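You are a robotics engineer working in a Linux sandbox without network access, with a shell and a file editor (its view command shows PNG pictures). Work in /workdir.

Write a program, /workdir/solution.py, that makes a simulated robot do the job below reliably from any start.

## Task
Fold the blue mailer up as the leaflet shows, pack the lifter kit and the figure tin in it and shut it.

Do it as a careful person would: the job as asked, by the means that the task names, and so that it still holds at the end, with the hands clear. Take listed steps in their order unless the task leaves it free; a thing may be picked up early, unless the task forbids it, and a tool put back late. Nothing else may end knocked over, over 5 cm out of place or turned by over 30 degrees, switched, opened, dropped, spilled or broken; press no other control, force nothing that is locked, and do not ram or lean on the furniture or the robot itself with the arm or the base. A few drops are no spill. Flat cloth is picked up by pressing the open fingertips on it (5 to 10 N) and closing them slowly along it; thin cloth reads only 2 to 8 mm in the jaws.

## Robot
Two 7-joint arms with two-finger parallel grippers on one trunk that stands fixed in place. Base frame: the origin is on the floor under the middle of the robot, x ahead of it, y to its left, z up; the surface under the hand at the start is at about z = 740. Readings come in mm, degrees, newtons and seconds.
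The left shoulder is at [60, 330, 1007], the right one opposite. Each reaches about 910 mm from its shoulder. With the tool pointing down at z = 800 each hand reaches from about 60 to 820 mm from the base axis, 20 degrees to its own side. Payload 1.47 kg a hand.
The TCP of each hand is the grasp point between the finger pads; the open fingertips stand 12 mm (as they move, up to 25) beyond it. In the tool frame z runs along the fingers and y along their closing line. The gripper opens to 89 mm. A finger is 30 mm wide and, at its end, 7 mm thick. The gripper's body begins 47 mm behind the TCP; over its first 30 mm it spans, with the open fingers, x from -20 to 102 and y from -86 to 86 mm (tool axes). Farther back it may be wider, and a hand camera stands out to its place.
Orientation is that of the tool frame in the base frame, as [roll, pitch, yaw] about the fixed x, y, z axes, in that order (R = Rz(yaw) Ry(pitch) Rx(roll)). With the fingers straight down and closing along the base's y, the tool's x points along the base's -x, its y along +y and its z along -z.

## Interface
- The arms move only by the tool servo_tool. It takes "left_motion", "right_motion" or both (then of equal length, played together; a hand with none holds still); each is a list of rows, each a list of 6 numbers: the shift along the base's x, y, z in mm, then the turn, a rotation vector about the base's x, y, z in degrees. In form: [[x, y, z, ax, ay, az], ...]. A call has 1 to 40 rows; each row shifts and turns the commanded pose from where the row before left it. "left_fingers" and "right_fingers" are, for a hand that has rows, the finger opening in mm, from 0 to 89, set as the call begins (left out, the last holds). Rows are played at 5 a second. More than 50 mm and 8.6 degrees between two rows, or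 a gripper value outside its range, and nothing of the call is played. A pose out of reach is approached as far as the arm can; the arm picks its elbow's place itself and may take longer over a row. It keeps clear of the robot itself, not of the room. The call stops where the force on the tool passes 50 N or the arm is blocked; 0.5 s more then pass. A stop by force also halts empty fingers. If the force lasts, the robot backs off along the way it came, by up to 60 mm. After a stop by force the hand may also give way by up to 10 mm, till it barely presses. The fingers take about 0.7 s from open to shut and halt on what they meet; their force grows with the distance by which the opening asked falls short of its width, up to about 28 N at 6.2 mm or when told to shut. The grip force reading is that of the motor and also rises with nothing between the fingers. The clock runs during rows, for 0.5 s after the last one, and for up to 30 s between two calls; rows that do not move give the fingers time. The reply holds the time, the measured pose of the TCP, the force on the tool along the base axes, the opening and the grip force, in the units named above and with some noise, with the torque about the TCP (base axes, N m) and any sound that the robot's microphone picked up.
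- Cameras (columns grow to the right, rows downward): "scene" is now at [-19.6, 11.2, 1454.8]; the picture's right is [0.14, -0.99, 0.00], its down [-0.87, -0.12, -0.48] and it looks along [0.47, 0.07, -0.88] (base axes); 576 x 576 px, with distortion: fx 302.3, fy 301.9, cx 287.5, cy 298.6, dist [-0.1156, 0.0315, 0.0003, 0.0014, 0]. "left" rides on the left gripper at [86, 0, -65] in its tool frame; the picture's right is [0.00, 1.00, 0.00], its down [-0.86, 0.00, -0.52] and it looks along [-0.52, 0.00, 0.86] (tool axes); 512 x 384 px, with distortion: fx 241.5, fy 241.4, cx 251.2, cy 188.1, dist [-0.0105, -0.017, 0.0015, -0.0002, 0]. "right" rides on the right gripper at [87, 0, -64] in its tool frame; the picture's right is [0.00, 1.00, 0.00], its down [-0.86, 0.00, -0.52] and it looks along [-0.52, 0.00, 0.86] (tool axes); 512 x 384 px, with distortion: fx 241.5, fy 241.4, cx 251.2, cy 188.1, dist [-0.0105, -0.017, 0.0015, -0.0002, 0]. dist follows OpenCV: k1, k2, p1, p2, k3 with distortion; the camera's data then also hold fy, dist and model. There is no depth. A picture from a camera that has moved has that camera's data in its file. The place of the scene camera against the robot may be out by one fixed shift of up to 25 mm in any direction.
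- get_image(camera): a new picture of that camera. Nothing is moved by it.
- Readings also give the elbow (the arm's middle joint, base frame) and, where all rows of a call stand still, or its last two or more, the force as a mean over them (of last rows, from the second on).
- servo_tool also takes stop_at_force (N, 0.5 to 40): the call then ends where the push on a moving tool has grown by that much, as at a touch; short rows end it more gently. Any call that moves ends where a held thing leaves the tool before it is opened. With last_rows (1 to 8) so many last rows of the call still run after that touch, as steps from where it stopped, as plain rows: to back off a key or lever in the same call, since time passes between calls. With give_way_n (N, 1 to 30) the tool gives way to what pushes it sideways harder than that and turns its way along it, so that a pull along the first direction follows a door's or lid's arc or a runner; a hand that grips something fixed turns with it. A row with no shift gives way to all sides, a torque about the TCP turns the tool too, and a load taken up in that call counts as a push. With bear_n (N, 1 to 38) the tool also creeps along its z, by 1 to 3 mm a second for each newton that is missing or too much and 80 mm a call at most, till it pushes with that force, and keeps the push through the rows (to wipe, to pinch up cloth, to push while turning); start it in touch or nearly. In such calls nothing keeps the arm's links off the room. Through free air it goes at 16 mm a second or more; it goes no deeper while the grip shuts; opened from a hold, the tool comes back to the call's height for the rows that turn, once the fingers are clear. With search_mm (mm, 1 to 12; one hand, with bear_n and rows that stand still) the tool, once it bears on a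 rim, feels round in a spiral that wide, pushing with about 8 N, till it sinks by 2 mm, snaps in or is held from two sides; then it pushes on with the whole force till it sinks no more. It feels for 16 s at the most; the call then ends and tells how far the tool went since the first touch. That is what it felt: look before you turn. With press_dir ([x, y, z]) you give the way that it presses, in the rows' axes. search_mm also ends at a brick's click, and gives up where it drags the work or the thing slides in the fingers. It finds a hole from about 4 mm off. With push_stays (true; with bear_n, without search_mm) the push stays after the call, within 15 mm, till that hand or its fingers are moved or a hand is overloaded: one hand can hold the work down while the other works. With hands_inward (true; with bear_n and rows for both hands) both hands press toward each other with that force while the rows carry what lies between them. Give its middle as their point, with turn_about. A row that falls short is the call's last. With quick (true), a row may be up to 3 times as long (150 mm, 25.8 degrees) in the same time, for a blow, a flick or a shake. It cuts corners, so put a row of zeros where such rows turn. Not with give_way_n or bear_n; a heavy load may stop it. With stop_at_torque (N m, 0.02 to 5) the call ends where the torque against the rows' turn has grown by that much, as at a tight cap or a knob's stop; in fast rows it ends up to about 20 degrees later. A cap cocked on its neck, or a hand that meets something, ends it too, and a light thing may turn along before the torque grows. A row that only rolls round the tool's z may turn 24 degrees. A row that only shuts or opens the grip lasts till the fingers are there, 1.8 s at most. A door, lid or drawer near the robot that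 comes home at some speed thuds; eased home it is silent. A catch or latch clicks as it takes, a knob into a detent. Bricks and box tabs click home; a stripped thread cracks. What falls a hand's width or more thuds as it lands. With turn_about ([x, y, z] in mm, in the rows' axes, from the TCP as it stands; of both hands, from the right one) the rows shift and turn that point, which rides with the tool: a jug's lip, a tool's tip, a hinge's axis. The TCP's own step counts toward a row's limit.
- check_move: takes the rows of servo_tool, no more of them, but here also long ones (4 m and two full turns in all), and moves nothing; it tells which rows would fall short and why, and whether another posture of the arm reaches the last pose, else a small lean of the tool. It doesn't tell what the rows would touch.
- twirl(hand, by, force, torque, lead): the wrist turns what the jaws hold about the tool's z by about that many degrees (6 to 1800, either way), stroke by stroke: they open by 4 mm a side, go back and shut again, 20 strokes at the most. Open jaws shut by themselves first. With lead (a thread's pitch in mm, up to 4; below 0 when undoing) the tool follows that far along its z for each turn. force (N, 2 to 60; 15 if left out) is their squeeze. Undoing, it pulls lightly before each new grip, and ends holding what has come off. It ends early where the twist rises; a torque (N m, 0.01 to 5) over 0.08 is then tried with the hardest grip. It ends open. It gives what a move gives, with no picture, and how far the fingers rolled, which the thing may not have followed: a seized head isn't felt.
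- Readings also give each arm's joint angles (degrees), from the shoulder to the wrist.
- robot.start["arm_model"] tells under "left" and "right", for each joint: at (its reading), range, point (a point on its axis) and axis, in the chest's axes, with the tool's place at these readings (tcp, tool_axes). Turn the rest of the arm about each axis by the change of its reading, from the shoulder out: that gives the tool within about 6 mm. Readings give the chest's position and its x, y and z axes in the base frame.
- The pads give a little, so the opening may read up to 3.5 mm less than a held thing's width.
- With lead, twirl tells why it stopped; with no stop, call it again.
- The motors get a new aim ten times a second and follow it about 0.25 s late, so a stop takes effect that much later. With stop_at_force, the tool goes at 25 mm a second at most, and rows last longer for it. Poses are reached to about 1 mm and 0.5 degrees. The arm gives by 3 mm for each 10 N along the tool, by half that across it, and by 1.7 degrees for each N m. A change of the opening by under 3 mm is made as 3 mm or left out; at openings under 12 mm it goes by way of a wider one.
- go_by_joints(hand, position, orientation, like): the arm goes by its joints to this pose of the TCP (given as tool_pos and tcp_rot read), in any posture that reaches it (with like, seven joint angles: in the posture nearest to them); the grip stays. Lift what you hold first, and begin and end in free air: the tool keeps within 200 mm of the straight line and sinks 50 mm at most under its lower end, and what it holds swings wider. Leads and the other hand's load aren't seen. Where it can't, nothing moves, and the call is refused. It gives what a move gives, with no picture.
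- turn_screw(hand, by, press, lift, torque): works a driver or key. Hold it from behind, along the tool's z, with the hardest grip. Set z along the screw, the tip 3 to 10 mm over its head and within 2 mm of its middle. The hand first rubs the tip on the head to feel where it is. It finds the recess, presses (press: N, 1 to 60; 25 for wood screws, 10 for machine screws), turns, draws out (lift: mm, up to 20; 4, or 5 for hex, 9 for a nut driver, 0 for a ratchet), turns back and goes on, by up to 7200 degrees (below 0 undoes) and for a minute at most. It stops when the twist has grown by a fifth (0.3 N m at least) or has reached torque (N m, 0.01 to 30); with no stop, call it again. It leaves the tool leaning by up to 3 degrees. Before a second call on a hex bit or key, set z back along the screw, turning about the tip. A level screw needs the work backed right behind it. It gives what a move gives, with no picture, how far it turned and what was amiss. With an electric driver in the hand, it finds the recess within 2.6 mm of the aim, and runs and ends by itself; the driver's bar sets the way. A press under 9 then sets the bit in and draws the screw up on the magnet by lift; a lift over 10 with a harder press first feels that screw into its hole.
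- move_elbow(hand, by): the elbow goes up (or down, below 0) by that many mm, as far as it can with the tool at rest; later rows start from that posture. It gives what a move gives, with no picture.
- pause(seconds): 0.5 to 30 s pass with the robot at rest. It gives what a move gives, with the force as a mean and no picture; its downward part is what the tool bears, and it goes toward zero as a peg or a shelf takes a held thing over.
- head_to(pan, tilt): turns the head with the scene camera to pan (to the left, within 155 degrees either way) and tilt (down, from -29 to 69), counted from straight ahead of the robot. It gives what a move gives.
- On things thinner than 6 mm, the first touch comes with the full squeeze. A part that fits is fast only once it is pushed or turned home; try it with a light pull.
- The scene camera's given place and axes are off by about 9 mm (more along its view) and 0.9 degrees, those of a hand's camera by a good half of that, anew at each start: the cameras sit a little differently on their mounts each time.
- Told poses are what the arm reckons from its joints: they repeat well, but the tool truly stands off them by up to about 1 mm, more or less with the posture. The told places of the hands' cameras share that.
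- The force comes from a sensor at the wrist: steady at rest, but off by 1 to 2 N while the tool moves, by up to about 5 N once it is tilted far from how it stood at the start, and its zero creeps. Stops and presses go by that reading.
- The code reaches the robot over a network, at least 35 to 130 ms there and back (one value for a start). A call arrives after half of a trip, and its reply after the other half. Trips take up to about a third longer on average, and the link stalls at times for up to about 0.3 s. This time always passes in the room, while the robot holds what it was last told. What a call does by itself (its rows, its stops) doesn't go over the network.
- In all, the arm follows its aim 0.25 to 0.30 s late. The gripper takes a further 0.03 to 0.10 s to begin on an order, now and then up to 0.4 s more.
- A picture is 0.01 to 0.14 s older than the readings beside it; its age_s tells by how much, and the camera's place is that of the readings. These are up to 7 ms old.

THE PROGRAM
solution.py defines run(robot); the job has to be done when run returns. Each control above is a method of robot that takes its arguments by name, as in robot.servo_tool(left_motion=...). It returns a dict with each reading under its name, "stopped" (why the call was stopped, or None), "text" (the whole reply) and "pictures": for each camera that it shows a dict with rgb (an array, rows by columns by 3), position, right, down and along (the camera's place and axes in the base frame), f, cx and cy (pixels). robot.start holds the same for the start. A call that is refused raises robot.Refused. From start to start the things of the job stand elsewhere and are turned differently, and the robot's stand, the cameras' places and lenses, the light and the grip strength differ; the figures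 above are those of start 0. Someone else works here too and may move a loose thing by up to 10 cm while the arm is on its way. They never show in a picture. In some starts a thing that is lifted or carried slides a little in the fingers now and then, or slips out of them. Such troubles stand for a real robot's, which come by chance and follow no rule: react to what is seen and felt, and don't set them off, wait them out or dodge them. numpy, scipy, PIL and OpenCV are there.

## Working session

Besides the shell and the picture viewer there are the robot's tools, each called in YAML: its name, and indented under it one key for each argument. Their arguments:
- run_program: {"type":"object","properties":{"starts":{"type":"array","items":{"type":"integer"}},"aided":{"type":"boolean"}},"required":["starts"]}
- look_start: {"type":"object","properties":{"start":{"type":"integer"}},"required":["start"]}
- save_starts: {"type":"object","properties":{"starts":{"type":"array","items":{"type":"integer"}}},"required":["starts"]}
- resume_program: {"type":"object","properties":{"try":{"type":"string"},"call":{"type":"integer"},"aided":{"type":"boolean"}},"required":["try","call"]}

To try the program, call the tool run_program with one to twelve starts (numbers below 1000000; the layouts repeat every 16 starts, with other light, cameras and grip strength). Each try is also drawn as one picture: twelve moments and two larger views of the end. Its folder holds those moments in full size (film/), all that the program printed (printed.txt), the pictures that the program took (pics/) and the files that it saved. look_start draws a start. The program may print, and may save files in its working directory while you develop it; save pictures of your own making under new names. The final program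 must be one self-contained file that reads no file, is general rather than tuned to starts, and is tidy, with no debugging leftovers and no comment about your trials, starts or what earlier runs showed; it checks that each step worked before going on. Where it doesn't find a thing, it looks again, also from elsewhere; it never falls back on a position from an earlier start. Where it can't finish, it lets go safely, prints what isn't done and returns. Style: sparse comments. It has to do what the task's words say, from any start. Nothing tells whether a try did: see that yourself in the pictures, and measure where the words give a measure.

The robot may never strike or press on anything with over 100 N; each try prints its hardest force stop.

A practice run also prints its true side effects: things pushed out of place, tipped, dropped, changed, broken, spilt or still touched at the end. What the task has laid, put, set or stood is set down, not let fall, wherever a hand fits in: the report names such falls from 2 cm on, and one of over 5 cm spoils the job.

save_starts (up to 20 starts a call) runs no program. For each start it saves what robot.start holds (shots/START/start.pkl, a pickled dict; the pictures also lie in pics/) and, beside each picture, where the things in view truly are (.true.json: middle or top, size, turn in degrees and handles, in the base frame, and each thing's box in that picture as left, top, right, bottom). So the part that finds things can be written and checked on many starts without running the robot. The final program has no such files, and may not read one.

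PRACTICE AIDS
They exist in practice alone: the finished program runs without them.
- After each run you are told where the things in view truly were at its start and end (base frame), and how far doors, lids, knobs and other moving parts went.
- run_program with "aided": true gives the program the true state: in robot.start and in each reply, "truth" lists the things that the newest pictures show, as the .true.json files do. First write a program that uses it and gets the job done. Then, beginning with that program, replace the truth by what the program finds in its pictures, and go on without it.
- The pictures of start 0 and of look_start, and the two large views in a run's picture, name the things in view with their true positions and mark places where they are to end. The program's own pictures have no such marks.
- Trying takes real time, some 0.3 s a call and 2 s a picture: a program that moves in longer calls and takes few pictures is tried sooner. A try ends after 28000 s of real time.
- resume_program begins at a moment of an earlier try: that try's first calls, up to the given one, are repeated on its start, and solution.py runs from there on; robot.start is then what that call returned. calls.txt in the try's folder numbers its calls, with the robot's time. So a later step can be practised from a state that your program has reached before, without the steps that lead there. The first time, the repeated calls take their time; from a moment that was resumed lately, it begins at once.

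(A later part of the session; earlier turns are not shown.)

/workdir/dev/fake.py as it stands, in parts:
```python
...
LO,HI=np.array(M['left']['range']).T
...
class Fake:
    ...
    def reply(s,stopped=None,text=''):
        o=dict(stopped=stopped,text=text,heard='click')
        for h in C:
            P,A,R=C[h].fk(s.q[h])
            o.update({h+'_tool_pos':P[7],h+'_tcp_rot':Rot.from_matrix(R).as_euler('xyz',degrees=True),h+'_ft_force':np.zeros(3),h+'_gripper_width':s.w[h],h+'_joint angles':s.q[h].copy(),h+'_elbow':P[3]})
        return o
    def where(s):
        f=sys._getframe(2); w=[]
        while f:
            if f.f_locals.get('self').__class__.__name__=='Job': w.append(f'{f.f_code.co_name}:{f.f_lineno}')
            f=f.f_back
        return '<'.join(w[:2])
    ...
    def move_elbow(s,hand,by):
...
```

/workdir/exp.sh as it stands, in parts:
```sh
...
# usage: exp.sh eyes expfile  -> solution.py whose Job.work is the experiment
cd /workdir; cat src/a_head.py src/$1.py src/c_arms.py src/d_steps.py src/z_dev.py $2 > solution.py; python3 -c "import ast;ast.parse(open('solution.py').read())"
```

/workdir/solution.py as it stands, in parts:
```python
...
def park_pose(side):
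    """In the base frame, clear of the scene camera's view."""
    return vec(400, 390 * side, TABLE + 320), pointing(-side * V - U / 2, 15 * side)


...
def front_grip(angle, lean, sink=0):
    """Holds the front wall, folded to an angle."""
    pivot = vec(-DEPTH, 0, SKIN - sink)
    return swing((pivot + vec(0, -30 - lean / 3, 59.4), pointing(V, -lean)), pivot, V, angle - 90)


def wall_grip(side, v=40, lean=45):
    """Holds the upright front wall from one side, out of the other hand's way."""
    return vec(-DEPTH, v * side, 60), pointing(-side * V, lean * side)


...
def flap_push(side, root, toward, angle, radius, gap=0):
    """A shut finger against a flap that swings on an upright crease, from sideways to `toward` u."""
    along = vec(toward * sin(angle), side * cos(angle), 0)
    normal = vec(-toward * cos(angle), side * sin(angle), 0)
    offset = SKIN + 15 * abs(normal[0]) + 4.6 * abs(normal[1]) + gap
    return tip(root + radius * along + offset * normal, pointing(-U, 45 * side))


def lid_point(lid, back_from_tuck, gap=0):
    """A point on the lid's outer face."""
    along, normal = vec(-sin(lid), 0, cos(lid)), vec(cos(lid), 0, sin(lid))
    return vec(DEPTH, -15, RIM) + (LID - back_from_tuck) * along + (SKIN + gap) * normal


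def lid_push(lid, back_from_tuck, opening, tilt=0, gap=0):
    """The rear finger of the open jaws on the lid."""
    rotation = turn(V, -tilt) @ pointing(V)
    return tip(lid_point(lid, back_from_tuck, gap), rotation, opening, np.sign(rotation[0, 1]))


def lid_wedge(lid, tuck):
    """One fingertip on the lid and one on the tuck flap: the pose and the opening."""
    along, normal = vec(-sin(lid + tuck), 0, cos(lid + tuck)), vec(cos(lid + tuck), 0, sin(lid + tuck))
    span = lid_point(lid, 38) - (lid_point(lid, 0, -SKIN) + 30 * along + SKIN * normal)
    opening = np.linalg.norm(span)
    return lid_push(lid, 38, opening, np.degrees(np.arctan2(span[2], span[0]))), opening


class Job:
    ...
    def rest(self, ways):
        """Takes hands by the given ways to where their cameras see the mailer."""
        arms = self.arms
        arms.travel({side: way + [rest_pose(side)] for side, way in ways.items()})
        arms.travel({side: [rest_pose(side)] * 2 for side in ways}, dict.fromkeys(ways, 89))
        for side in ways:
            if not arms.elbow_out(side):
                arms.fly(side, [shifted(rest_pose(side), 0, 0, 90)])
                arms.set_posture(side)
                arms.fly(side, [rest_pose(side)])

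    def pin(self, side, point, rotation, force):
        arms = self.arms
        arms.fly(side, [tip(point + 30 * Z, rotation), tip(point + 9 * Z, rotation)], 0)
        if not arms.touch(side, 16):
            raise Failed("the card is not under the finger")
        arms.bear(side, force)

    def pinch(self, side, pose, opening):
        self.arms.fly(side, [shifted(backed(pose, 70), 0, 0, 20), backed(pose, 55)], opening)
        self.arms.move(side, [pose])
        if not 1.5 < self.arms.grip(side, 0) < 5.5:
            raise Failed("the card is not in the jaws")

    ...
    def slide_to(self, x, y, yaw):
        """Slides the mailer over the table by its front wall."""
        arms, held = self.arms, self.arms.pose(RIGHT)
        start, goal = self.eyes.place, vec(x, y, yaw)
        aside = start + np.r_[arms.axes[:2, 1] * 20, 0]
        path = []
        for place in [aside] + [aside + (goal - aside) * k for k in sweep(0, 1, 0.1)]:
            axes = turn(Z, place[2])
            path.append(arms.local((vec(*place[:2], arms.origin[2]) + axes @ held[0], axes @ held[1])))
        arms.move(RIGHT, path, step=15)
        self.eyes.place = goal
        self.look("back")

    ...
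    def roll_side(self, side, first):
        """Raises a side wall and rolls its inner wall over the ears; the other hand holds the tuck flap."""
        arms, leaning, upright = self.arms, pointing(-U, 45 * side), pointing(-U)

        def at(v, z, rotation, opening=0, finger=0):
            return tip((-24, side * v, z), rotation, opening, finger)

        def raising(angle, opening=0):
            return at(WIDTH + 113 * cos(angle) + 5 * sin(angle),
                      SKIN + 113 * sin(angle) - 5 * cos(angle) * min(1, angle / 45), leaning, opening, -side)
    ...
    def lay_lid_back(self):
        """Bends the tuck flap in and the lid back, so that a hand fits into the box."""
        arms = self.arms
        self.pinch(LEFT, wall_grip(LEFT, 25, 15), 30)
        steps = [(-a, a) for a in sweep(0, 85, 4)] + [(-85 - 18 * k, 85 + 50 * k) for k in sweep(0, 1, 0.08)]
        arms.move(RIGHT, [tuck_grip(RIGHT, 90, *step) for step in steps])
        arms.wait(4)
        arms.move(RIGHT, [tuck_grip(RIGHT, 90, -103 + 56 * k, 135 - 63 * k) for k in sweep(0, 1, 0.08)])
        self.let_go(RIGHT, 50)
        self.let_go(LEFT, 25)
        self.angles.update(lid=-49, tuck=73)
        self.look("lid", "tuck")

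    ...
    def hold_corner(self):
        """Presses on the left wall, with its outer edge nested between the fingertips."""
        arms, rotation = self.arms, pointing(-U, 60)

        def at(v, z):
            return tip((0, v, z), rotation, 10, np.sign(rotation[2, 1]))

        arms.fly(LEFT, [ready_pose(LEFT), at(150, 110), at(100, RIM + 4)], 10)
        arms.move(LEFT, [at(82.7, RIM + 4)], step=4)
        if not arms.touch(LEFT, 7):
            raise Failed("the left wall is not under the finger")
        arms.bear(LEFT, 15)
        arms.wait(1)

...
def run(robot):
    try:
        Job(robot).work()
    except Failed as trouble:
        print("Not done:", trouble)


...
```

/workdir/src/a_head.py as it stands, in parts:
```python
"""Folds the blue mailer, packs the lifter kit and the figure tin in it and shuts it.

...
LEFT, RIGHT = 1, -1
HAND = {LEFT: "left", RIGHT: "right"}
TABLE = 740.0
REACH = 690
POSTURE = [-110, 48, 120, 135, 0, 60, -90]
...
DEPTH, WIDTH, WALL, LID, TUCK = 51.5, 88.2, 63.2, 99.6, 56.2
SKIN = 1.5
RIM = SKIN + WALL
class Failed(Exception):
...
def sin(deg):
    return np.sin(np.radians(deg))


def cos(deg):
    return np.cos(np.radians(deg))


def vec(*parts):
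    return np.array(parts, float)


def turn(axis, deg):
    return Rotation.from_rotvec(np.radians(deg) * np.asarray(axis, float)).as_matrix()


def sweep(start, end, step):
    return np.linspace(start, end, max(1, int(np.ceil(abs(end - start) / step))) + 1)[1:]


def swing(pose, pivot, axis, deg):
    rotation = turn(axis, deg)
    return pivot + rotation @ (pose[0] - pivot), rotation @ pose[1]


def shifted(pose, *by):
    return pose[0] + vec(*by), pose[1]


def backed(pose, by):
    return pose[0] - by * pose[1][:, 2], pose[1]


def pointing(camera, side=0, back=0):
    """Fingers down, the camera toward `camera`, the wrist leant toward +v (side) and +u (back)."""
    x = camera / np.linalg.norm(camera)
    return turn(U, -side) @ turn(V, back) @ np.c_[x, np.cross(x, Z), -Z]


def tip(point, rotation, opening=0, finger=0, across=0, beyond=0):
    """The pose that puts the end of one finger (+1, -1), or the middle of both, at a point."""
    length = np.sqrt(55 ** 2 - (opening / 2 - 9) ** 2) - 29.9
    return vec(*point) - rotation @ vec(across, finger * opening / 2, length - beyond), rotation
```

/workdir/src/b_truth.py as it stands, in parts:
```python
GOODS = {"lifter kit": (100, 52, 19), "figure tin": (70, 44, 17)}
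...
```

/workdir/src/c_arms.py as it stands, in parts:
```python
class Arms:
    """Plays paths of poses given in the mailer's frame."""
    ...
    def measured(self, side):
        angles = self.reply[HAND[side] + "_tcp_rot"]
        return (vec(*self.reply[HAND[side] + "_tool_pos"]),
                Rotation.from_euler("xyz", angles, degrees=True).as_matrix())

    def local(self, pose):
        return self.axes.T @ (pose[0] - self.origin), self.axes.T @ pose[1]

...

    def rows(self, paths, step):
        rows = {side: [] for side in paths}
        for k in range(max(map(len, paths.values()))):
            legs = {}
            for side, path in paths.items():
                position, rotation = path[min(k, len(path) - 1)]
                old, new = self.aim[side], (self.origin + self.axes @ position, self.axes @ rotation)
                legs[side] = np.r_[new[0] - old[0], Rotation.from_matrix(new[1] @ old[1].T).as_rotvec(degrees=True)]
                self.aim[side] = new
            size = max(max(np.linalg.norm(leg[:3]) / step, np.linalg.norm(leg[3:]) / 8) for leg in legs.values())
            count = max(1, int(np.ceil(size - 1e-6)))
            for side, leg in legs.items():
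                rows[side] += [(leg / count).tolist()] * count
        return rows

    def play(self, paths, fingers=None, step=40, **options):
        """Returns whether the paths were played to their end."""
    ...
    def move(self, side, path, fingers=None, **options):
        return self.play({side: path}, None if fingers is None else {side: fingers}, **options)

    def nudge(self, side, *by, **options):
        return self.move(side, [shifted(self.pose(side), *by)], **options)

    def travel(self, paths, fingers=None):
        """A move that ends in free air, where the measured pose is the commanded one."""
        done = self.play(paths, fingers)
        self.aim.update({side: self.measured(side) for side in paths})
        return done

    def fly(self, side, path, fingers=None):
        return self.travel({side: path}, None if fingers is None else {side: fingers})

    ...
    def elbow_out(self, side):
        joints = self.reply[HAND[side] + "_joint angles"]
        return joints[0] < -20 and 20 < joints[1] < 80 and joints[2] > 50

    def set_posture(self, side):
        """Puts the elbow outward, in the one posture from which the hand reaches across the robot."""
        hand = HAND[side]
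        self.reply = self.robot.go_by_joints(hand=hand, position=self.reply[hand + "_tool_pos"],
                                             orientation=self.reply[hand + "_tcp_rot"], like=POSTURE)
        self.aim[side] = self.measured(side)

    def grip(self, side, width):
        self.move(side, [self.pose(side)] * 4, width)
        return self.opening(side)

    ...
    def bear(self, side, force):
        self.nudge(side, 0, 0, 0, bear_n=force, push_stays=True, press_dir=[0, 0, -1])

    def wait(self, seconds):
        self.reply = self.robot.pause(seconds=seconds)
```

```bash
cd /workdir; cp -r src src_v1; cat > src/d_steps.py <<'E'
def park_pose(side):
    """In the base frame, clear of the scene camera's view."""
    return vec(400, 390 * side, TABLE + 320), pointing(-side * V - U / 2, 15 * side)


def rest_pose(side):
    return vec(-20, 200 * side, 260), pointing(-side * V, 55 * side)


def ready_pose(side):
    return vec(-24, 230 * side, 190), pointing(-U, 45 * side)


def front_grip(angle, sink=0):
    """Holds the front wall, folded to an angle."""
    pivot = vec(-DEPTH, 0, SKIN - sink)
    return swing((pivot + vec(0, -30 - LEAN / 3, 59.4), pointing(V, -LEAN)), pivot, V, angle - 90)


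def wall_grip(side, front=90, v=40, lean=45):
    """Holds the upright front wall from one side, out of the other hand's way."""
    pose = vec(-DEPTH, v * side, 60), pointing(-side * V, lean * side)
    return swing(pose, vec(-DEPTH, 0, SKIN), V, front - 90)


def tuck_grip(side, back=90, lid=0, tuck=0):
    pose = vec(DEPTH, 35 * side, 216), pointing(-side * V, 30 * side)
    pose = swing(pose, vec(DEPTH, 0, RIM + LID), V, -tuck)
    pose = swing(pose, vec(DEPTH, 0, RIM), V, -lid)
    return swing(pose, vec(DEPTH, 0, SKIN), V, 90 - back)


def flap_push(side, root, toward, angle, radius, gap=0):
    """A shut finger against a flap that swings on an upright crease, from sideways to `toward` u."""
    along = vec(toward * sin(angle), side * cos(angle), 0)
    normal = vec(-toward * cos(angle), side * sin(angle), 0)
    offset = SKIN + 15 * abs(normal[0]) + 4.6 * abs(normal[1]) + gap
    return tip(root + radius * along + offset * normal, pointing(-U, 45 * side))


def lid_point(lid, back_from_tuck, gap=0):
    """A point on the lid's outer face."""
    along, normal = vec(-sin(lid), 0, cos(lid)), vec(cos(lid), 0, sin(lid))
    return vec(DEPTH, -15, RIM) + (LID - back_from_tuck) * along + (SKIN + gap) * normal


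def lid_push(lid, back_from_tuck, opening, tilt=0, gap=0):
    """The rear finger of the open jaws on the lid."""
    rotation = turn(V, -tilt) @ pointing(V)
    return tip(lid_point(lid, back_from_tuck, gap), rotation, opening, np.sign(rotation[0, 1]))


def lid_wedge(lid, tuck):
    """One fingertip on the lid and one on the tuck flap: the pose and the opening."""
    along, normal = vec(-sin(lid + tuck), 0, cos(lid + tuck)), vec(cos(lid + tuck), 0, sin(lid + tuck))
    span = lid_point(lid, 38) - (lid_point(lid, 0, -SKIN) + 30 * along + SKIN * normal)
    opening = np.linalg.norm(span)
    return lid_push(lid, 38, opening, np.degrees(np.arctan2(span[2], span[0]))), opening


def tries(trouble, count=3):
    """Counts attempts; the caller leaves the loop once one has worked."""
    yield from range(count)
    raise Failed(trouble)


class Job:
    def __init__(self, robot):
        self.arms = Arms(robot)
        self.eyes = Eyes(robot)
        self.angles = self.eyes.angles

    def look(self, *hinges):
        self.eyes.track(hinges)
        self.arms.origin, self.arms.axes = self.eyes.frame()

    def rest(self, ways):
        """Takes hands by the given ways to where their cameras see the mailer."""
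        arms = self.arms
        arms.travel({side: way + [rest_pose(side)] for side, way in ways.items()})
        arms.travel({side: [rest_pose(side)] * 2 for side in ways}, dict.fromkeys(ways, 89))
        for side in ways:
            if not arms.elbow_out(side):
                arms.fly(side, [shifted(rest_pose(side), 0, 0, 90)])
                arms.set_posture(side)
                arms.fly(side, [rest_pose(side)])
            arms.level_elbow(side)

    def pin(self, side, point, rotation, force):
        arms = self.arms
        arms.fly(side, [tip(point + 30 * Z, rotation), tip(point + 11 * Z, rotation)], 0)
        if not arms.touch(side, 16):
            raise Failed("the card is not under the finger")
        arms.bear(side, force)

    def pinch(self, side, where, opening, *hinges):
        arms = self.arms
        for _ in tries("the card is not in the jaws"):
            pose = where()
            arms.fly(side, [shifted(backed(pose, 70), 0, 0, 20), backed(pose, 55)], opening)
            arms.move(side, [pose])
            arms.grip(side, 0)
            if arms.holds_card(side):
                return
            self.let_go(side, opening)
            self.look(*hinges)

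    def let_go(self, side, opening):
        self.arms.grip(side, opening)
        away = backed(self.arms.pose(side), 70)
        self.rest({side: [away, (vec(away[0][0], 170 * side, 270), away[1])]})

    def survey(self):
        arms = self.arms
        arms.travel({side: [arms.local(park_pose(side))] for side in HAND}, {LEFT: 89, RIGHT: 89})
        for side in HAND:
            arms.set_posture(side)
            arms.level_elbow(side)
        self.eyes.find_blank()
        for side in HAND:
            middle = self.eyes.frame()[0]
            for camera, sideways, back in ((-U - side * V / 3, 10, 0), (U - side * V / 2, 10, -15), (-side * V, 31, 0)):
                rotation = pointing(camera, side * sideways, back)
                position = middle + vec(20, 0, 0) - rotation @ (vec(86, 0, -65) + 300 * vec(-0.52, 0, 0.86))
                stretch = (position - 247 * rotation[:, 2] - vec(60, 330 * side, 0)) * vec(1, 1, 0)
                position -= stretch * max(0, 1 - 540 / np.linalg.norm(stretch))
                arms.fly(side, [arms.local((position, rotation))])
                self.eyes.collect(HAND[side])
            arms.fly(side, [arms.local(park_pose(side))])
        self.eyes.calibrate()
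        arms.origin, arms.axes = self.eyes.frame()
        self.rest({LEFT: [], RIGHT: []})
        self.look()

    def lift_front_edge(self, v):
        """Raises the floor about the back crease with one fingertip, then grips the front wall."""
        arms, reach, start = self.arms, 2 * DEPTH + WALL, self.angles["floor"]

        def under(angle, push, beyond, opening=85):
            lean = np.interp(angle, [35, 70], [0, LEAN])
            rotation = turn(V, np.interp(angle, [35, 80], [-3, -10])) @ pointing(V, -lean)
            point = DEPTH - reach * cos(angle) + push, v, SKIN + reach * sin(angle)
            return tip(point, rotation, opening, -1, beyond=beyond)

        flat = start < 2.5
        start = 0 if flat else start
        above = under(start, -6, -3 if flat else 6)
        arms.fly(RIGHT, [shifted(above, 0, 0, 30), above], 85)
        if flat:
            arms.touch(RIGHT, 7, 1.5)
            arms.nudge(RIGHT, 0, 0, -1)
        slack = arms.force(RIGHT)[0]
        arms.nudge(RIGHT, 7, 0, 0, step=2)
        for _ in range(5):
            if slack - arms.force(RIGHT)[0] > 3.5:
                break
            arms.nudge(RIGHT, 1.5, 0, 0)
        push, _, height = arms.pose(RIGHT)[0] - under(start, 0, 0)[0]

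        def lifting(angle):
            return under(angle, np.interp(angle, [0, 20, 40, 80], [push, push + 2, push + 2, 3]),
                         np.interp(angle, [35, 80], [-height, 24]))

        arms.move(RIGHT, [lifting(start + a) for a in np.r_[0.3, 0.7, 1.2, 2:13]], step=8)
        if slack - arms.force(RIGHT)[0] < 1.5:
            return False
        arms.move(RIGHT, [lifting(a) for a in np.r_[sweep(start + 12, 40, 1.5), sweep(40, 80, 3)]], step=12)
        arms.move(RIGHT, [under(80, 3, 24, 50)] * 3, 50)
        arms.move(RIGHT, [self.floor_grip(80)] * 4, 0, step=8)
        return arms.holds_card(RIGHT)

    @staticmethod
    def floor_grip(floor):
        pose = front_grip(np.interp(floor, [45, 80], [90, 80]))
        return shifted(pose, 2 * DEPTH * (1 - cos(floor)), 0, 2 * DEPTH * sin(floor))

    def fold_front_wall(self):
        arms, leaning = self.arms, pointing(U, 40, 15)
        arms.travel({LEFT: [(vec(60, 110, 170), pointing(-V)), (vec(85, 30, 100), leaning)],
                     RIGHT: [(vec(-90, -90, 170), pointing(V)), (vec(-80, -30, 120), pointing(V))]}, {LEFT: 0})
        self.look()
        self.pin(LEFT, vec(92, -20, 0), leaning, 20)
        for attempt in tries("the front edge does not come up", 4):
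            if self.lift_front_edge(-30 - 4 * attempt):
                break
            arms.fly(RIGHT, [shifted(arms.pose(RIGHT), -10, 0, 30), (vec(-90, -30, 170), pointing(V))], 85)
            self.look("floor")
        arms.wait(2)
        arms.move(RIGHT, [self.floor_grip(a) for a in sweep(80, 45, 4)])
        self.rest({LEFT: [shifted(arms.pose(LEFT), 0, 20, 40), (vec(70, 200, 160), leaning),
                          (vec(70, 230, 240), pointing(U - V, 40))]})
        arms.move(RIGHT, [self.floor_grip(a) for a in sweep(45, 0, 5)])
        self.angles.update(floor=0, front=90, back=33)
        self.look("back")
        self.slide_to(self.eyes.clear_place())
        for attempt in tries("the front wall does not stay up"):
            if attempt:
                self.pinch(RIGHT, lambda: front_grip(self.angles["front"]), 40, "front")
            over = 147 + 2 * attempt
            arms.move(RIGHT, [front_grip(a, np.interp(a, [138, 147], [0, 4]))
                              for a in np.r_[sweep(90, 138, 4), sweep(138, over, 2)]])
            arms.wait(4 + 3 * attempt)
            arms.move(RIGHT, [front_grip(a) for a in sweep(over, 87, 6)])
            self.let_go(RIGHT, 40)
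            self.angles.update(front=86, back=30)
            self.look("front", "back")
            if self.angles["front"] > 80:
                break

    def slide_to(self, goal):
        """Slides the mailer over the table by its front wall."""
        arms, held, start = self.arms, self.arms.pose(RIGHT), self.eyes.place
        aside = start + np.r_[arms.axes[:2, 1] * 20, 0]
        path = []
        for place in [aside] + [aside + (goal - aside) * k for k in sweep(0, 1, 0.1)]:
            axes = turn(Z, place[2])
            path.append(arms.local((vec(*place[:2], arms.origin[2]) + axes @ held[0], axes @ held[1])))
        arms.move(RIGHT, path, step=15)
        self.eyes.place = goal
        self.look("back")

    def fold_back_wall(self):
        arms, leaning = self.arms, pointing(-U, -40)

        def behind(angle, radius=200):
            point = (DEPTH + radius * cos(angle) + SKIN * sin(angle), -20,
                     SKIN + radius * sin(angle) - SKIN * cos(angle))
            return tip(point, pointing(-U, 0, np.interp(radius, [60, 200], [15, 0])), across=15)

        inward = [behind(a, r) for a, r in zip(np.linspace(132, 140, 8), np.linspace(200, 55, 8))]
        for attempt in tries("the back wall does not stay up"):
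            now = self.angles["back"] + 0.7 * self.angles["lid"]
            end, start = DEPTH + (WALL + LID + TUCK) * cos(now) + 12, max(now - 15, 10)
            arms.travel({RIGHT: [(vec(-10, -170, 110), leaning)],
                         LEFT: [(vec(150, 150, 260), pointing(-U - V)), tip((end, -20, 230), pointing(-U), across=15)]},
                        {LEFT: 0, RIGHT: 0})
            self.pin(RIGHT, vec(0, -138, 0), leaning, 18)
            arms.move(LEFT, [tip((end, -20, 205 * sin(start)), pointing(-U), across=15)]
                      + [behind(a, np.interp(a, [15, 40], [205, 200])) for a in sweep(start, 132, 4)]
                      + inward + [behind(a, 55) for a in sweep(140, 149 + 2 * attempt, 3)])
            arms.wait(4 + 3 * attempt)
            arms.move(LEFT, inward[::-1] + [behind(a) for a in sweep(132, 75, 8)])
            self.rest({LEFT: [(vec(140, 60, 290), pointing(-U)), (vec(100, 220, 290), pointing(-U - V))],
                       RIGHT: [shifted(arms.pose(RIGHT), 0, -10, 40), ready_pose(RIGHT)]})
            self.angles["back"] = 81
            self.look("front", "back")
            if self.angles["back"] > 74:
                break

    def fold_flap(self, side, root, toward, radii, over):
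        def pushing(angle, gap=0):
            radius = np.interp(angle, [0, 60, 90, 137], radii)
            return flap_push(side, root, toward, angle, radius, gap)

        arms, start = self.arms, pushing(0, 14)
        arms.fly(side, [ready_pose(side), shifted(start, 0, 70 * side, 50), shifted(start, 0, 40 * side, 0)], 0)
        arms.move(side, [start])
        arms.move(side, [pushing(a) for a in np.r_[0, sweep(0, over, 6)]], step=8)
        arms.wait(3)
        arms.fly(side, [pushing(a) for a in sweep(over, 84, 12)]
                 + [shifted(pushing(84), 0, 60 * side, 35), ready_pose(side)])

    def fold_ears(self, side):
        self.pinch(-side, lambda: wall_grip(-side, self.angles["front"]), 55, "front")
        self.arms.move(-side, [wall_grip(-side)], step=4)
        self.angles["front"] = 90
        self.look("back")
        ears = [("ear", side, 1), ("ear", side, -1)]
        for attempt in tries(f"the {HAND[side]} ears do not stay in"):
            for ear, over in zip(ears, (163, 154)):
                if self.angles[ear] < 78:
                    root = vec(ear[2] * DEPTH, side * 85, 15)
                    self.fold_flap(side, root, -ear[2], [36, 28, 32, 43], over + 4 * attempt)
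                    self.angles[ear] = 85
            self.rest({side: []})
            self.look("back", *ears)
            if all(self.angles[ear] >= 78 for ear in ears):
                break
        self.let_go(-side, 50)
        self.look("front", "back")

    def hold_tuck(self, side):
        def now(share=1):
            back, lid, tuck = (self.angles[name] for name in ("back", "lid", "tuck"))
            return tuck_grip(side, 90 + share * (back - 90), share * lid, share * tuck)

        self.pinch(side, now, 70, "back")
        self.arms.move(side, [now(share) for share in sweep(1, 0, 0.2)])
        self.angles.update(back=89, lid=0, tuck=0)
        self.look()

    def roll_side(self, side, first):
        """Raises a side wall and rolls its inner wall over the ears; the other hand holds the tuck flap."""
        arms, leaning, upright = self.arms, pointing(-U, 45 * side), pointing(-U)

        def at(v, z, rotation, opening=0, finger=0):
            return tip((-24, side * v, z), rotation, opening, finger)

        def raising(angle, opening=0):
            return at(WIDTH + 113 * cos(angle) + 5 * sin(angle),
                      SKIN + 113 * sin(angle) - 5 * cos(angle) * min(1, angle / 45), leaning, opening, -side)

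        def rolling(angle):
            radius, gap = np.interp(angle, [90, 180], [50, 42]), np.interp(angle, [90, 180], [SKIN, 3])
            rotation = pointing(-U, side * np.interp(angle, [90, 170], [45, 0]))
            return at(WIDTH + radius * cos(angle) + gap * sin(angle),
                      RIM + radius * sin(angle) - gap * cos(angle), rotation, 50, -side)

        held, steep = arms.pose(-side), pointing(-U, 30 * side)
        pivot, roll = (220, 4.5) if first else (WIDTH, 6.5)
        arms.fly(side, [ready_pose(side), at(236, 60, steep)], 0)
        arms.play({side: [at(236, 12, steep)], -side: [swing(held, vec(0, -side * pivot, 0), U, side * roll)]}, step=15)
        arms.move(side, [at(218, 9, pointing(-U, 42 * side)), at(200, 8, leaning)], step=15)
        arms.move(-side, [shifted(held, 0, 0, -2)], step=5)
        arms.move(side, [raising(a) for a in sweep(4, 75, 4)])
        arms.move(side, [raising(75, w) for w in (17, 34, 50)] + [raising(a, 50) for a in sweep(75, 84, 3)], 50)
        arms.move(side, [rolling(a) for a in sweep(80, 180, 4)])
        arms.clicked = False
        arms.move(side, [at(v, z, upright, 50) for v, z in ((71, 40), (75, 30), (85, 20), (85, 10))], step=4)
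        for attempt in tries(f"the {HAND[side]} wall does not click home"):
            if attempt:
                arms.move(side, [at(85, 80, upright, 50)] * 3 + [at(85, 10, upright, 50)], 50, step=10)
            for v, width in ((83, 28), (83, 16), (85, 0)):
                arms.move(side, [at(v, 10, upright, 50)] * 4, width)
            thickness = arms.opening(side)
            arms.grip(side, 40)
            arms.fly(side, [at(85, 80, upright, 40)])
            arms.grip(side, 0)
            arms.move(side, [shifted(at(85, 71, upright), 8 * attempt, 0, 0)])
            arms.nudge(side, 0, 0, -11 - attempt, step=1.5)
            arms.fly(side, [at(85, 85, upright)])
            if arms.clicked and 7.5 < thickness < 12:
                break
        self.rest({side: [at(85, 110, upright), (vec(-24, 230 * side, 200), upright)]})
        arms.move(-side, [held])
        self.angles.update({("outer", side): 90, ("top", side): 90, ("inner", side): 90, "front": 89,
                            ("ear", side, 1): 90, ("ear", side, -1): 90})
        self.look(("outer", side))
        if self.angles["outer", side] < 80:
            raise Failed(f"the {HAND[side]} wall has not stayed up")

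    def fold_wing(self, side):
        wing = "wing", side
        for attempt in tries(f"the {HAND[side]} wing does not stay in"):
            self.fold_flap(side, vec(DEPTH, side * 77, 122), -1, [42, 32, 36, 43], 159 + 4 * attempt)
            self.rest({side: []})
            self.angles[wing] = 89
            self.look(wing)
            if self.angles[wing] > 83:
                break

    def lay_lid_back(self):
        """Bends the tuck flap in and the lid back, so that a hand fits into the box."""
        arms = self.arms
        self.pinch(LEFT, lambda: wall_grip(LEFT, 90, 25, 15), 30)
        for attempt in tries("the lid does not stay back"):
            if attempt:
                self.pinch(RIGHT, lambda: tuck_grip(RIGHT, 90, self.angles["lid"], self.angles["tuck"]), 50, "lid", "tuck")
                steps = [(self.angles["lid"], self.angles["tuck"]), (-85, 85)]
            else:
                steps = [(0, 0), (-85, 85)]
            arms.move(RIGHT, [tuck_grip(RIGHT, 90, *step) for step in
                              np.r_[np.linspace(*steps, 23), np.linspace((-85, 85), (-103, 135), 14)]])
            arms.wait(4 + 3 * attempt)
            arms.move(RIGHT, [tuck_grip(RIGHT, 90, *step) for step in np.linspace((-103, 135), (-47, 72), 14)])
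            self.let_go(RIGHT, 50)
            self.angles.update(lid=-49, tuck=73)
            self.look("lid", "tuck")
            if self.angles["lid"] < -38 and self.angles["tuck"] > 60:
                break
        self.let_go(LEFT, 25)
        self.look()

    def pick(self, name):
        """Returns whether the thing is in the right hand."""
        arms, (_, width, height) = self.arms, GOODS[name]
        for hover in (170, 60, None):
            spot, heading = self.eyes.find_good(name)
            heading = (heading + 45) % 180 - 45
            rotation = arms.axes.T @ pointing(vec(cos(heading), sin(heading), 0))
            middle = arms.local((spot, rotation))[0]
            if hover:
                arms.fly(RIGHT, [tip(middle + hover * Z, rotation)], width + 24)
        grasp = tip(middle + (height - 10) * Z, rotation, width)
        arms.move(RIGHT, [shifted(grasp, 0, 0, 30)])
        if arms.move(RIGHT, [grasp], step=5, stop_at_force=6) and abs(arms.grip(RIGHT, width - 5) - width) < 3.5:
            return True
        arms.grip(RIGHT, width + 24)
        return False

    def put_in(self, name, floor):
        arms, (_, width, height) = self.arms, GOODS[name]
        square, lift = pointing(V), height - 10
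        (u, v, _), rotation = arms.pose(RIGHT)
        way = [((u, v, 36), rotation), ((-30, min(v, -185), 36), square), ((-30, -175, 36), square),
               ((-30, -160, 76), square), ((-30, -10, 76), square), ((0, 0, 72), square), ((0, 0, floor + 14), square)]
        if not arms.move(RIGHT, [tip(point + lift * Z, turned, width) for point, turned in way], step=20):
            return
        arms.move(RIGHT, [tip((0, 0, max(18, floor + lift - 2)), square, width)], step=2, stop_at_force=3)
        arms.grip(RIGHT, width + 5)
        arms.move(RIGHT, [tip((0, 0, 80), square, width)], step=20)
        arms.fly(RIGHT, [tip((-30, -10, 110), square)])

    def pack(self, name, floor):
        arms = self.arms
        for _ in tries(f"the {name} is not in the box", 5):
            if self.pick(name):
                self.put_in(name, floor)
            (u, v, _), rotation = arms.pose(RIGHT)
            self.rest({RIGHT: [(vec(u, v, 200), rotation)]})
            self.look()
            u, v, z = arms.local((self.eyes.find_good(name)[0], np.eye(3)))[0]
            if abs(u) < 20 and abs(v) < 30 and z < floor + 10:
                break

    def hold_corner(self):
        """Presses on the left wall, with its outer edge nested between the fingertips."""
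        arms, rotation = self.arms, pointing(-U, 60)

        def at(v, z):
            return tip((0, v, z), rotation, 10, np.sign(rotation[2, 1]))

        arms.fly(LEFT, [ready_pose(LEFT), at(150, 110), at(100, RIM + 4)], 10)
        arms.move(LEFT, [at(82.7, RIM + 4)], step=4)
        if not arms.touch(LEFT, 7):
            raise Failed("the left wall is not under the finger")
        arms.bear(LEFT, 15)
        arms.wait(1)

    def bring_lid_over(self):
        def behind(lid, gap=0):
            point = lid_point(lid, 15) if lid > 0 else lid_point(lid, 0, -SKIN) + vec(2 + gap, 0, -15)
            return tip(point, pointing(-U, -25), across=15)

        arms = self.arms
        for _ in tries("the lid does not come over"):
            lid = min(self.angles["lid"], 0)
            start = behind(lid, 14)
            arms.fly(RIGHT, [(vec(40, -150, 260), pointing(V - U)), (vec(*start[0][:2], 250), start[1]), start], 0)
            arms.move(RIGHT, [behind(a) for a in sweep(lid - 3, 76, 4)])
            arms.wait(3)
            self.rest({RIGHT: [behind(a) for a in sweep(76, 15, 8)] + [shifted(behind(15), 0, 0, 70)]})
            self.angles["lid"] = 31
            self.look("lid", "tuck")
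            if self.angles["lid"] > 18:
                break

    def tuck_in(self):
        """Bends the tuck flap under between two fingertips and presses the lid down; returns its height."""
        arms, lid = self.arms, min(self.angles["lid"], 40)
        start = lid_push(lid, 22, 80, gap=9)
        arms.fly(RIGHT, [shifted(start, 0, -60, 80), shifted(start, 0, 0, 50), start], 80)
        arms.move(RIGHT, [lid_push(lid + (48 - lid) * k, 22 + 16 * k, 80, -14 * k) for k in sweep(0, 1, 0.15)])
        for tuck in (68, 85, 102, 118):
            pose, opening = lid_wedge(48, tuck)
            arms.move(RIGHT, [pose] * 2, opening)
        arms.move(RIGHT, [lid_wedge(a, 118)[0] for a in sweep(48, 68, 2)])
        pose, opening = lid_wedge(69, 100)
        arms.move(RIGHT, [pose] * 2, opening)
        arms.move(RIGHT, [lid_push(71, 38, 60)] * 2, 60)
        down = arms.move(RIGHT, [lid_push(a, 38, 60, -5) for a in sweep(71, 90, 2)], stop_at_force=10)
        arms.nudge(RIGHT, 0, 0, 28)
        if down or arms.position(RIGHT)[2] < 125:
            arms.fly(RIGHT, [tip((-38, 0, RIM + 22), pointing(V))] * 3 + [tip((-38, 0, RIM + 12), pointing(V))], 0)
            arms.touch(RIGHT, 16, 6)
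            arms.wait(2)
        return arms.position(RIGHT)[2] - 24.5

    def shut(self):
        arms = self.arms
        self.hold_corner()
        self.look("lid", "tuck")
        self.bring_lid_over()
        for _ in tries("the lid is not shut"):
            height = self.tuck_in()
            self.rest({RIGHT: [shifted(arms.pose(RIGHT), 0, 0, 60), (vec(-30, -150, 220), pointing(V))]})
            self.angles.update(lid=91, tuck=89)
            self.look("lid")
            if height < RIM + 2 and self.angles["lid"] > 86:
                break
            self.look("lid", "tuck")
        self.rest({LEFT: [shifted(arms.pose(LEFT), 0, 15, 20), ready_pose(LEFT)]})

    def work(self):
        self.survey()
        self.fold_front_wall()
        self.fold_back_wall()
        self.fold_ears(RIGHT)
        self.fold_ears(LEFT)
        self.hold_tuck(RIGHT)
        self.roll_side(LEFT, True)
        self.let_go(RIGHT, 70)
        self.look("back")
        self.hold_tuck(LEFT)
        self.roll_side(RIGHT, False)
        self.fold_wing(RIGHT)
        self.let_go(LEFT, 70)
        self.look()
        self.hold_tuck(RIGHT)
        self.fold_wing(LEFT)
        self.lay_lid_back()
        self.pack("lifter kit", 3)
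        self.pack("figure tin", 22)
        self.shut()


def run(robot):
    try:
        Job(robot).work()
    except Failed as trouble:
        print("Not done:", trouble)
E
python3 - <<'E'
s=open('src/c_arms.py').read()
s=s.replace('''    def set_posture(''','''    def level_elbow(self, side):
        hand = HAND[side]
        by = ELBOW - self.reply[hand + "_elbow"][2]
        if abs(by) > 25:
            self.reply = self.robot.move_elbow(hand=hand, by=float(by))
            self.aim[side] = self.measured(side)

    def set_posture(''')
s=s.replace('''    def rows(''','''    def holds_card(self, side):
        return 1.5 < self.opening(side) < 5.5

    def rows(''')
s=s.replace("joints[0] < -20 and 20 < joints[1] < 80 and joints[2] > 50","joints[1] > 10 and joints[2] > 20")
open('src/c_arms.py','w').write(s)
s=open('src/a_head.py').read()
s=s.replace("REACH = 690","LEAN, ELBOW = 20, 1150")
open('src/a_head.py','w').write(s)
E
cat > dev/kinjob.py <<'E'
import sys; sys.path.insert(0,'/workdir/dev')
from fake import *
def make(over={}):
    G={}
    src=''.join(open(f'/workdir/src/{n}.py').read()+'\n' for n in('a_head',))+'\n'*(0)
    exec(src,G); exec(open('/workdir/src/c_arms.py').read(),G); exec(compile(open('/workdir/src/d_steps.py').read(),'d','exec'),G); G.update(over)
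    G['GOODS']={"lifter kit": (100, 52, 19), "figure tin": (70, 44, 17)}
    class Eyes:
        def __init__(s,r):
            s.angles={k:0 for k in ['floor','front','back','lid','tuck']+[('ear',a,b) for a in(1,-1) for b in(1,-1)]}; s.n=0
        def frame(s): return np.array([*s.place[:2],740.]),G['turn'](G['Z'],s.place[2])
        def find_blank(s): pass
        def collect(s,c): pass
        def calibrate(s): pass
        def track(s,h):
            if 'back' in h and 75<s.angles['back']<85: s.angles['back']=77
        def clear_place(s): return s.goal
        def find_good(s,name): return s.goods[name]
    G['Eyes']=Eyes; G['tries']=lambda *a:[0]
    A=G['Arms']; A.holds_card=lambda s,side:True
    def touch(s,side,depth,force=2): s.nudge(side,0,0,-depth/2); return True
    A.touch=touch; g=A.grip
    A.grip=lambda s,side,w:g(s,side,w)+4
    c=[0]
    def force(s,side):
        f=sys._getframe(1); return np.array([0 if 'slack' not in f.f_locals else -5,0,0])
    A.force=force
    return G
def simulate(G,start,goal,goods=((430,-150,20),(450,-250,100)),stages=None):
    r=Fake(); j=G['Job'](r); e=j.eyes; e.place=np.array(start,float); e.goal=np.array(goal,float)
    e.goods={n:(np.array([g[0],g[1],750.]),g[2]) for n,g in zip(G['GOODS'],goods)}
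    (stages or (lambda j:j.work()))(j); return r
def troubles(r):
    out={}
    for w,h,err,q,sw,gap,jump,el in r.log:
        t=[]
        if err>3: t.append('SHORT')
        if q[3]<38: t.append('stretch')
        if sw<8 and 'survey' not in w: t.append('swivel')
        if gap<165: t.append('gap')
        if jump>32: t.append('jump')
        t+= [f'j{i+1}' for i in range(7) if min(q[i]-LO[i],HI[i]-q[i])<1]
        if t: out.setdefault(h[0]+' '+w,set()).update(t)
    return out
if __name__=='__main__':
    import time; G=make()
    for p in eval(sys.argv[1]):
        t=time.time(); r=simulate(G,p,p); print(p,r.rows,round(time.time()-t,1))
        for k,v in troubles(r).items(): print('   ',k,*sorted(v))
E
python3 dev/kinjob.py "[(385,110,-6),(330,250,8),(430,170,-6)]"
```

```text
(385, 110, -6) 1686 0.8
    r fold_front_wall:179<work:486 swivel
    l fold_front_wall:179<work:486 swivel
    l pin:91<fold_front_wall:182 gap swivel
    l pin:92<fold_front_wall:182 gap swivel
    l pin:94<fold_front_wall:182 gap swivel
    r lift_front_edge:148<fold_front_wall:184 swivel
    r lift_front_edge:150<fold_front_wall:184 swivel
    r lift_front_edge:151<fold_front_wall:184 swivel
    r lift_front_edge:153<fold_front_wall:184 swivel
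    r lift_front_edge:164<fold_front_wall:184 swivel
    r lift_front_edge:167<fold_front_wall:184 gap swivel
    r lift_front_edge:168<fold_front_wall:184 swivel
    r lift_front_edge:169<fold_front_wall:184 swivel
    r fold_front_wall:189<work:486 swivel
    l rest:80<fold_front_wall:190 swivel
    r fold_front_wall:192<work:486 swivel
    r slide_to:218<fold_front_wall:195 swivel
    r fold_front_wall:200<work:486 swivel
    r fold_front_wall:203<work:486 swivel
    r let_go:109<fold_front_wall:204 swivel
    r rest:80<let_go:111 jump swivel
    r lay_lid_back:362<work:501 swivel
    r lay_lid_back:365<work:501 swivel
    r let_go:109<lay_lid_back:366 swivel
    r pick:383<pack:407 swivel
    r pick:385<pack:407 swivel
    r pick:386<pack:407 swivel
    r put_in:397<pack:408 swivel
    r put_in:399<pack:408 swivel
    r put_in:400<pack:408 swivel
    r put_in:401<pack:408 swivel
    r put_in:402<pack:408 swivel
    r rest:80<pack:410 swivel
    r tuck_in:452<shut:475 swivel
    r tuck_in:453<shut:475 swivel
    r tuck_in:456<shut:475 swivel
    r tuck_in:457<shut:475 swivel
    r tuck_in:459<shut:475 swivel
    r tuck_in:460<shut:475 swivel
    r tuck_in:461<shut:475 swivel
    r tuck_in:462<shut:475 swivel
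    r tuck_in:464<shut:475 swivel
    r tuck_in:465<shut:475 swivel
    r rest:80<shut:476 swivel
(330, 250, 8) 1708 0.8
    l fold_front_wall:179<work:486 swivel
    l pin:91<fold_front_wall:182 swivel
    l pin:92<fold_front_wall:182 swivel
    l pin:94<fold_front_wall:182 swivel
    r lift_front_edge:167<fold_front_wall:184 gap
    r lift_front_edge:168<fold_front_wall:184 gap
    l rest:80<fold_front_wall:190 swivel
    l fold_flap:256<fold_ears:273 j7
    l roll_side:313<work:491 j7
    l pinch:101<lay_lid_back:355 j4
    l pinch:102<lay_lid_back:355 j4
    r lay_lid_back:362<work:501 swivel
    r lay_lid_back:365<work:501 swivel
    l let_go:109<lay_lid_back:371 j4
    r pick:383<pack:407 swivel
    r pick:385<pack:407 swivel
    r pick:386<pack:407 swivel
    r put_in:397<pack:408 swivel
    r put_in:399<pack:408 swivel
    r put_in:400<pack:408 swivel
    r put_in:401<pack:408 swivel
    r put_in:402<pack:408 swivel
    r rest:80<pack:410 swivel
(430, 170, -6) 1692 0.7
    r lay_lid_back:362<work:501 swivel
    r lay_lid_back:365<work:501 swivel
    r pick:383<pack:407 swivel
    r pick:385<pack:407 swivel
    r pick:386<pack:407 swivel
    r put_in:397<pack:408 swivel
    r put_in:399<pack:408 swivel
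    r put_in:400<pack:408 swivel
    r put_in:401<pack:408 swivel
    r put_in:402<pack:408 swivel
    r rest:80<pack:410 swivel
```

```bash
cd /workdir; ls; ls src dev runs | head -120; wc -l src/*.py; cat build.sh exp.sh
```

```text
build.sh
dev
exp.sh
pics
runs
shots
solution.py
src
src_v1
start0
dev:
cam.py
e1.py
e10.py
e11.py
e12.py
e13.py
e14.py
e15.py
e16.py
e17.py
e18.py
e19.py
e2.py
e3.py
e4.py
e5.py
e6.py
e7.py
e8.py
e9.py
fake.py
ik.py
kin.py
kinjob.py
lib0.py
lib1.py
lib2.py
lib3.py
mont.py
p.py
sw.py
x1.py
x2.py

runs:
002_start0
003_start11
004_start11
005_start11
006_start11
007_start11
008_start11
009_start11
010_start14
011_start9
012_start9
013_start9
014_start9
015_start9
016_start9
017_start9
018_start9
019_start9
020_start9
021_start9
022_start9
023_start9
024_start9
025_start9
026_start9
027_start9
028_start9
029_start9
030_start9
031_start9
032_start9
033_start9
034_start9
035_start9
036_start9
037_start9
038_start9
039_start9
040_start9
041_start9
042_start9
043_start9
044_start9
045_start9
046_start9
047_start9
048_start13
049_start13
050_start0
050_start11
050_start2
050_start5
051_start2
052_start5
053_start5

src:
a_head.py
b_truth.py
c_arms.py
d_steps.py
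z_dev.py
   71 src/a_head.py
   29 src/b_truth.py
  115 src/c_arms.py
  511 src/d_steps.py
   55 src/z_dev.py
  781 total
#!/bin/sh
cd /workdir; cat src/a_head.py src/${1:-b_truth}.py src/c_arms.py src/d_steps.py src/z_dev.py > solution.py
#!/bin/sh
# usage: exp.sh eyes expfile  -> solution.py whose Job.work is the experiment
cd /workdir; cat src/a_head.py src/$1.py src/c_arms.py src/d_steps.py src/z_dev.py $2 > solution.py; python3 -c "import ast;ast.parse(open('solution.py').read())"
```

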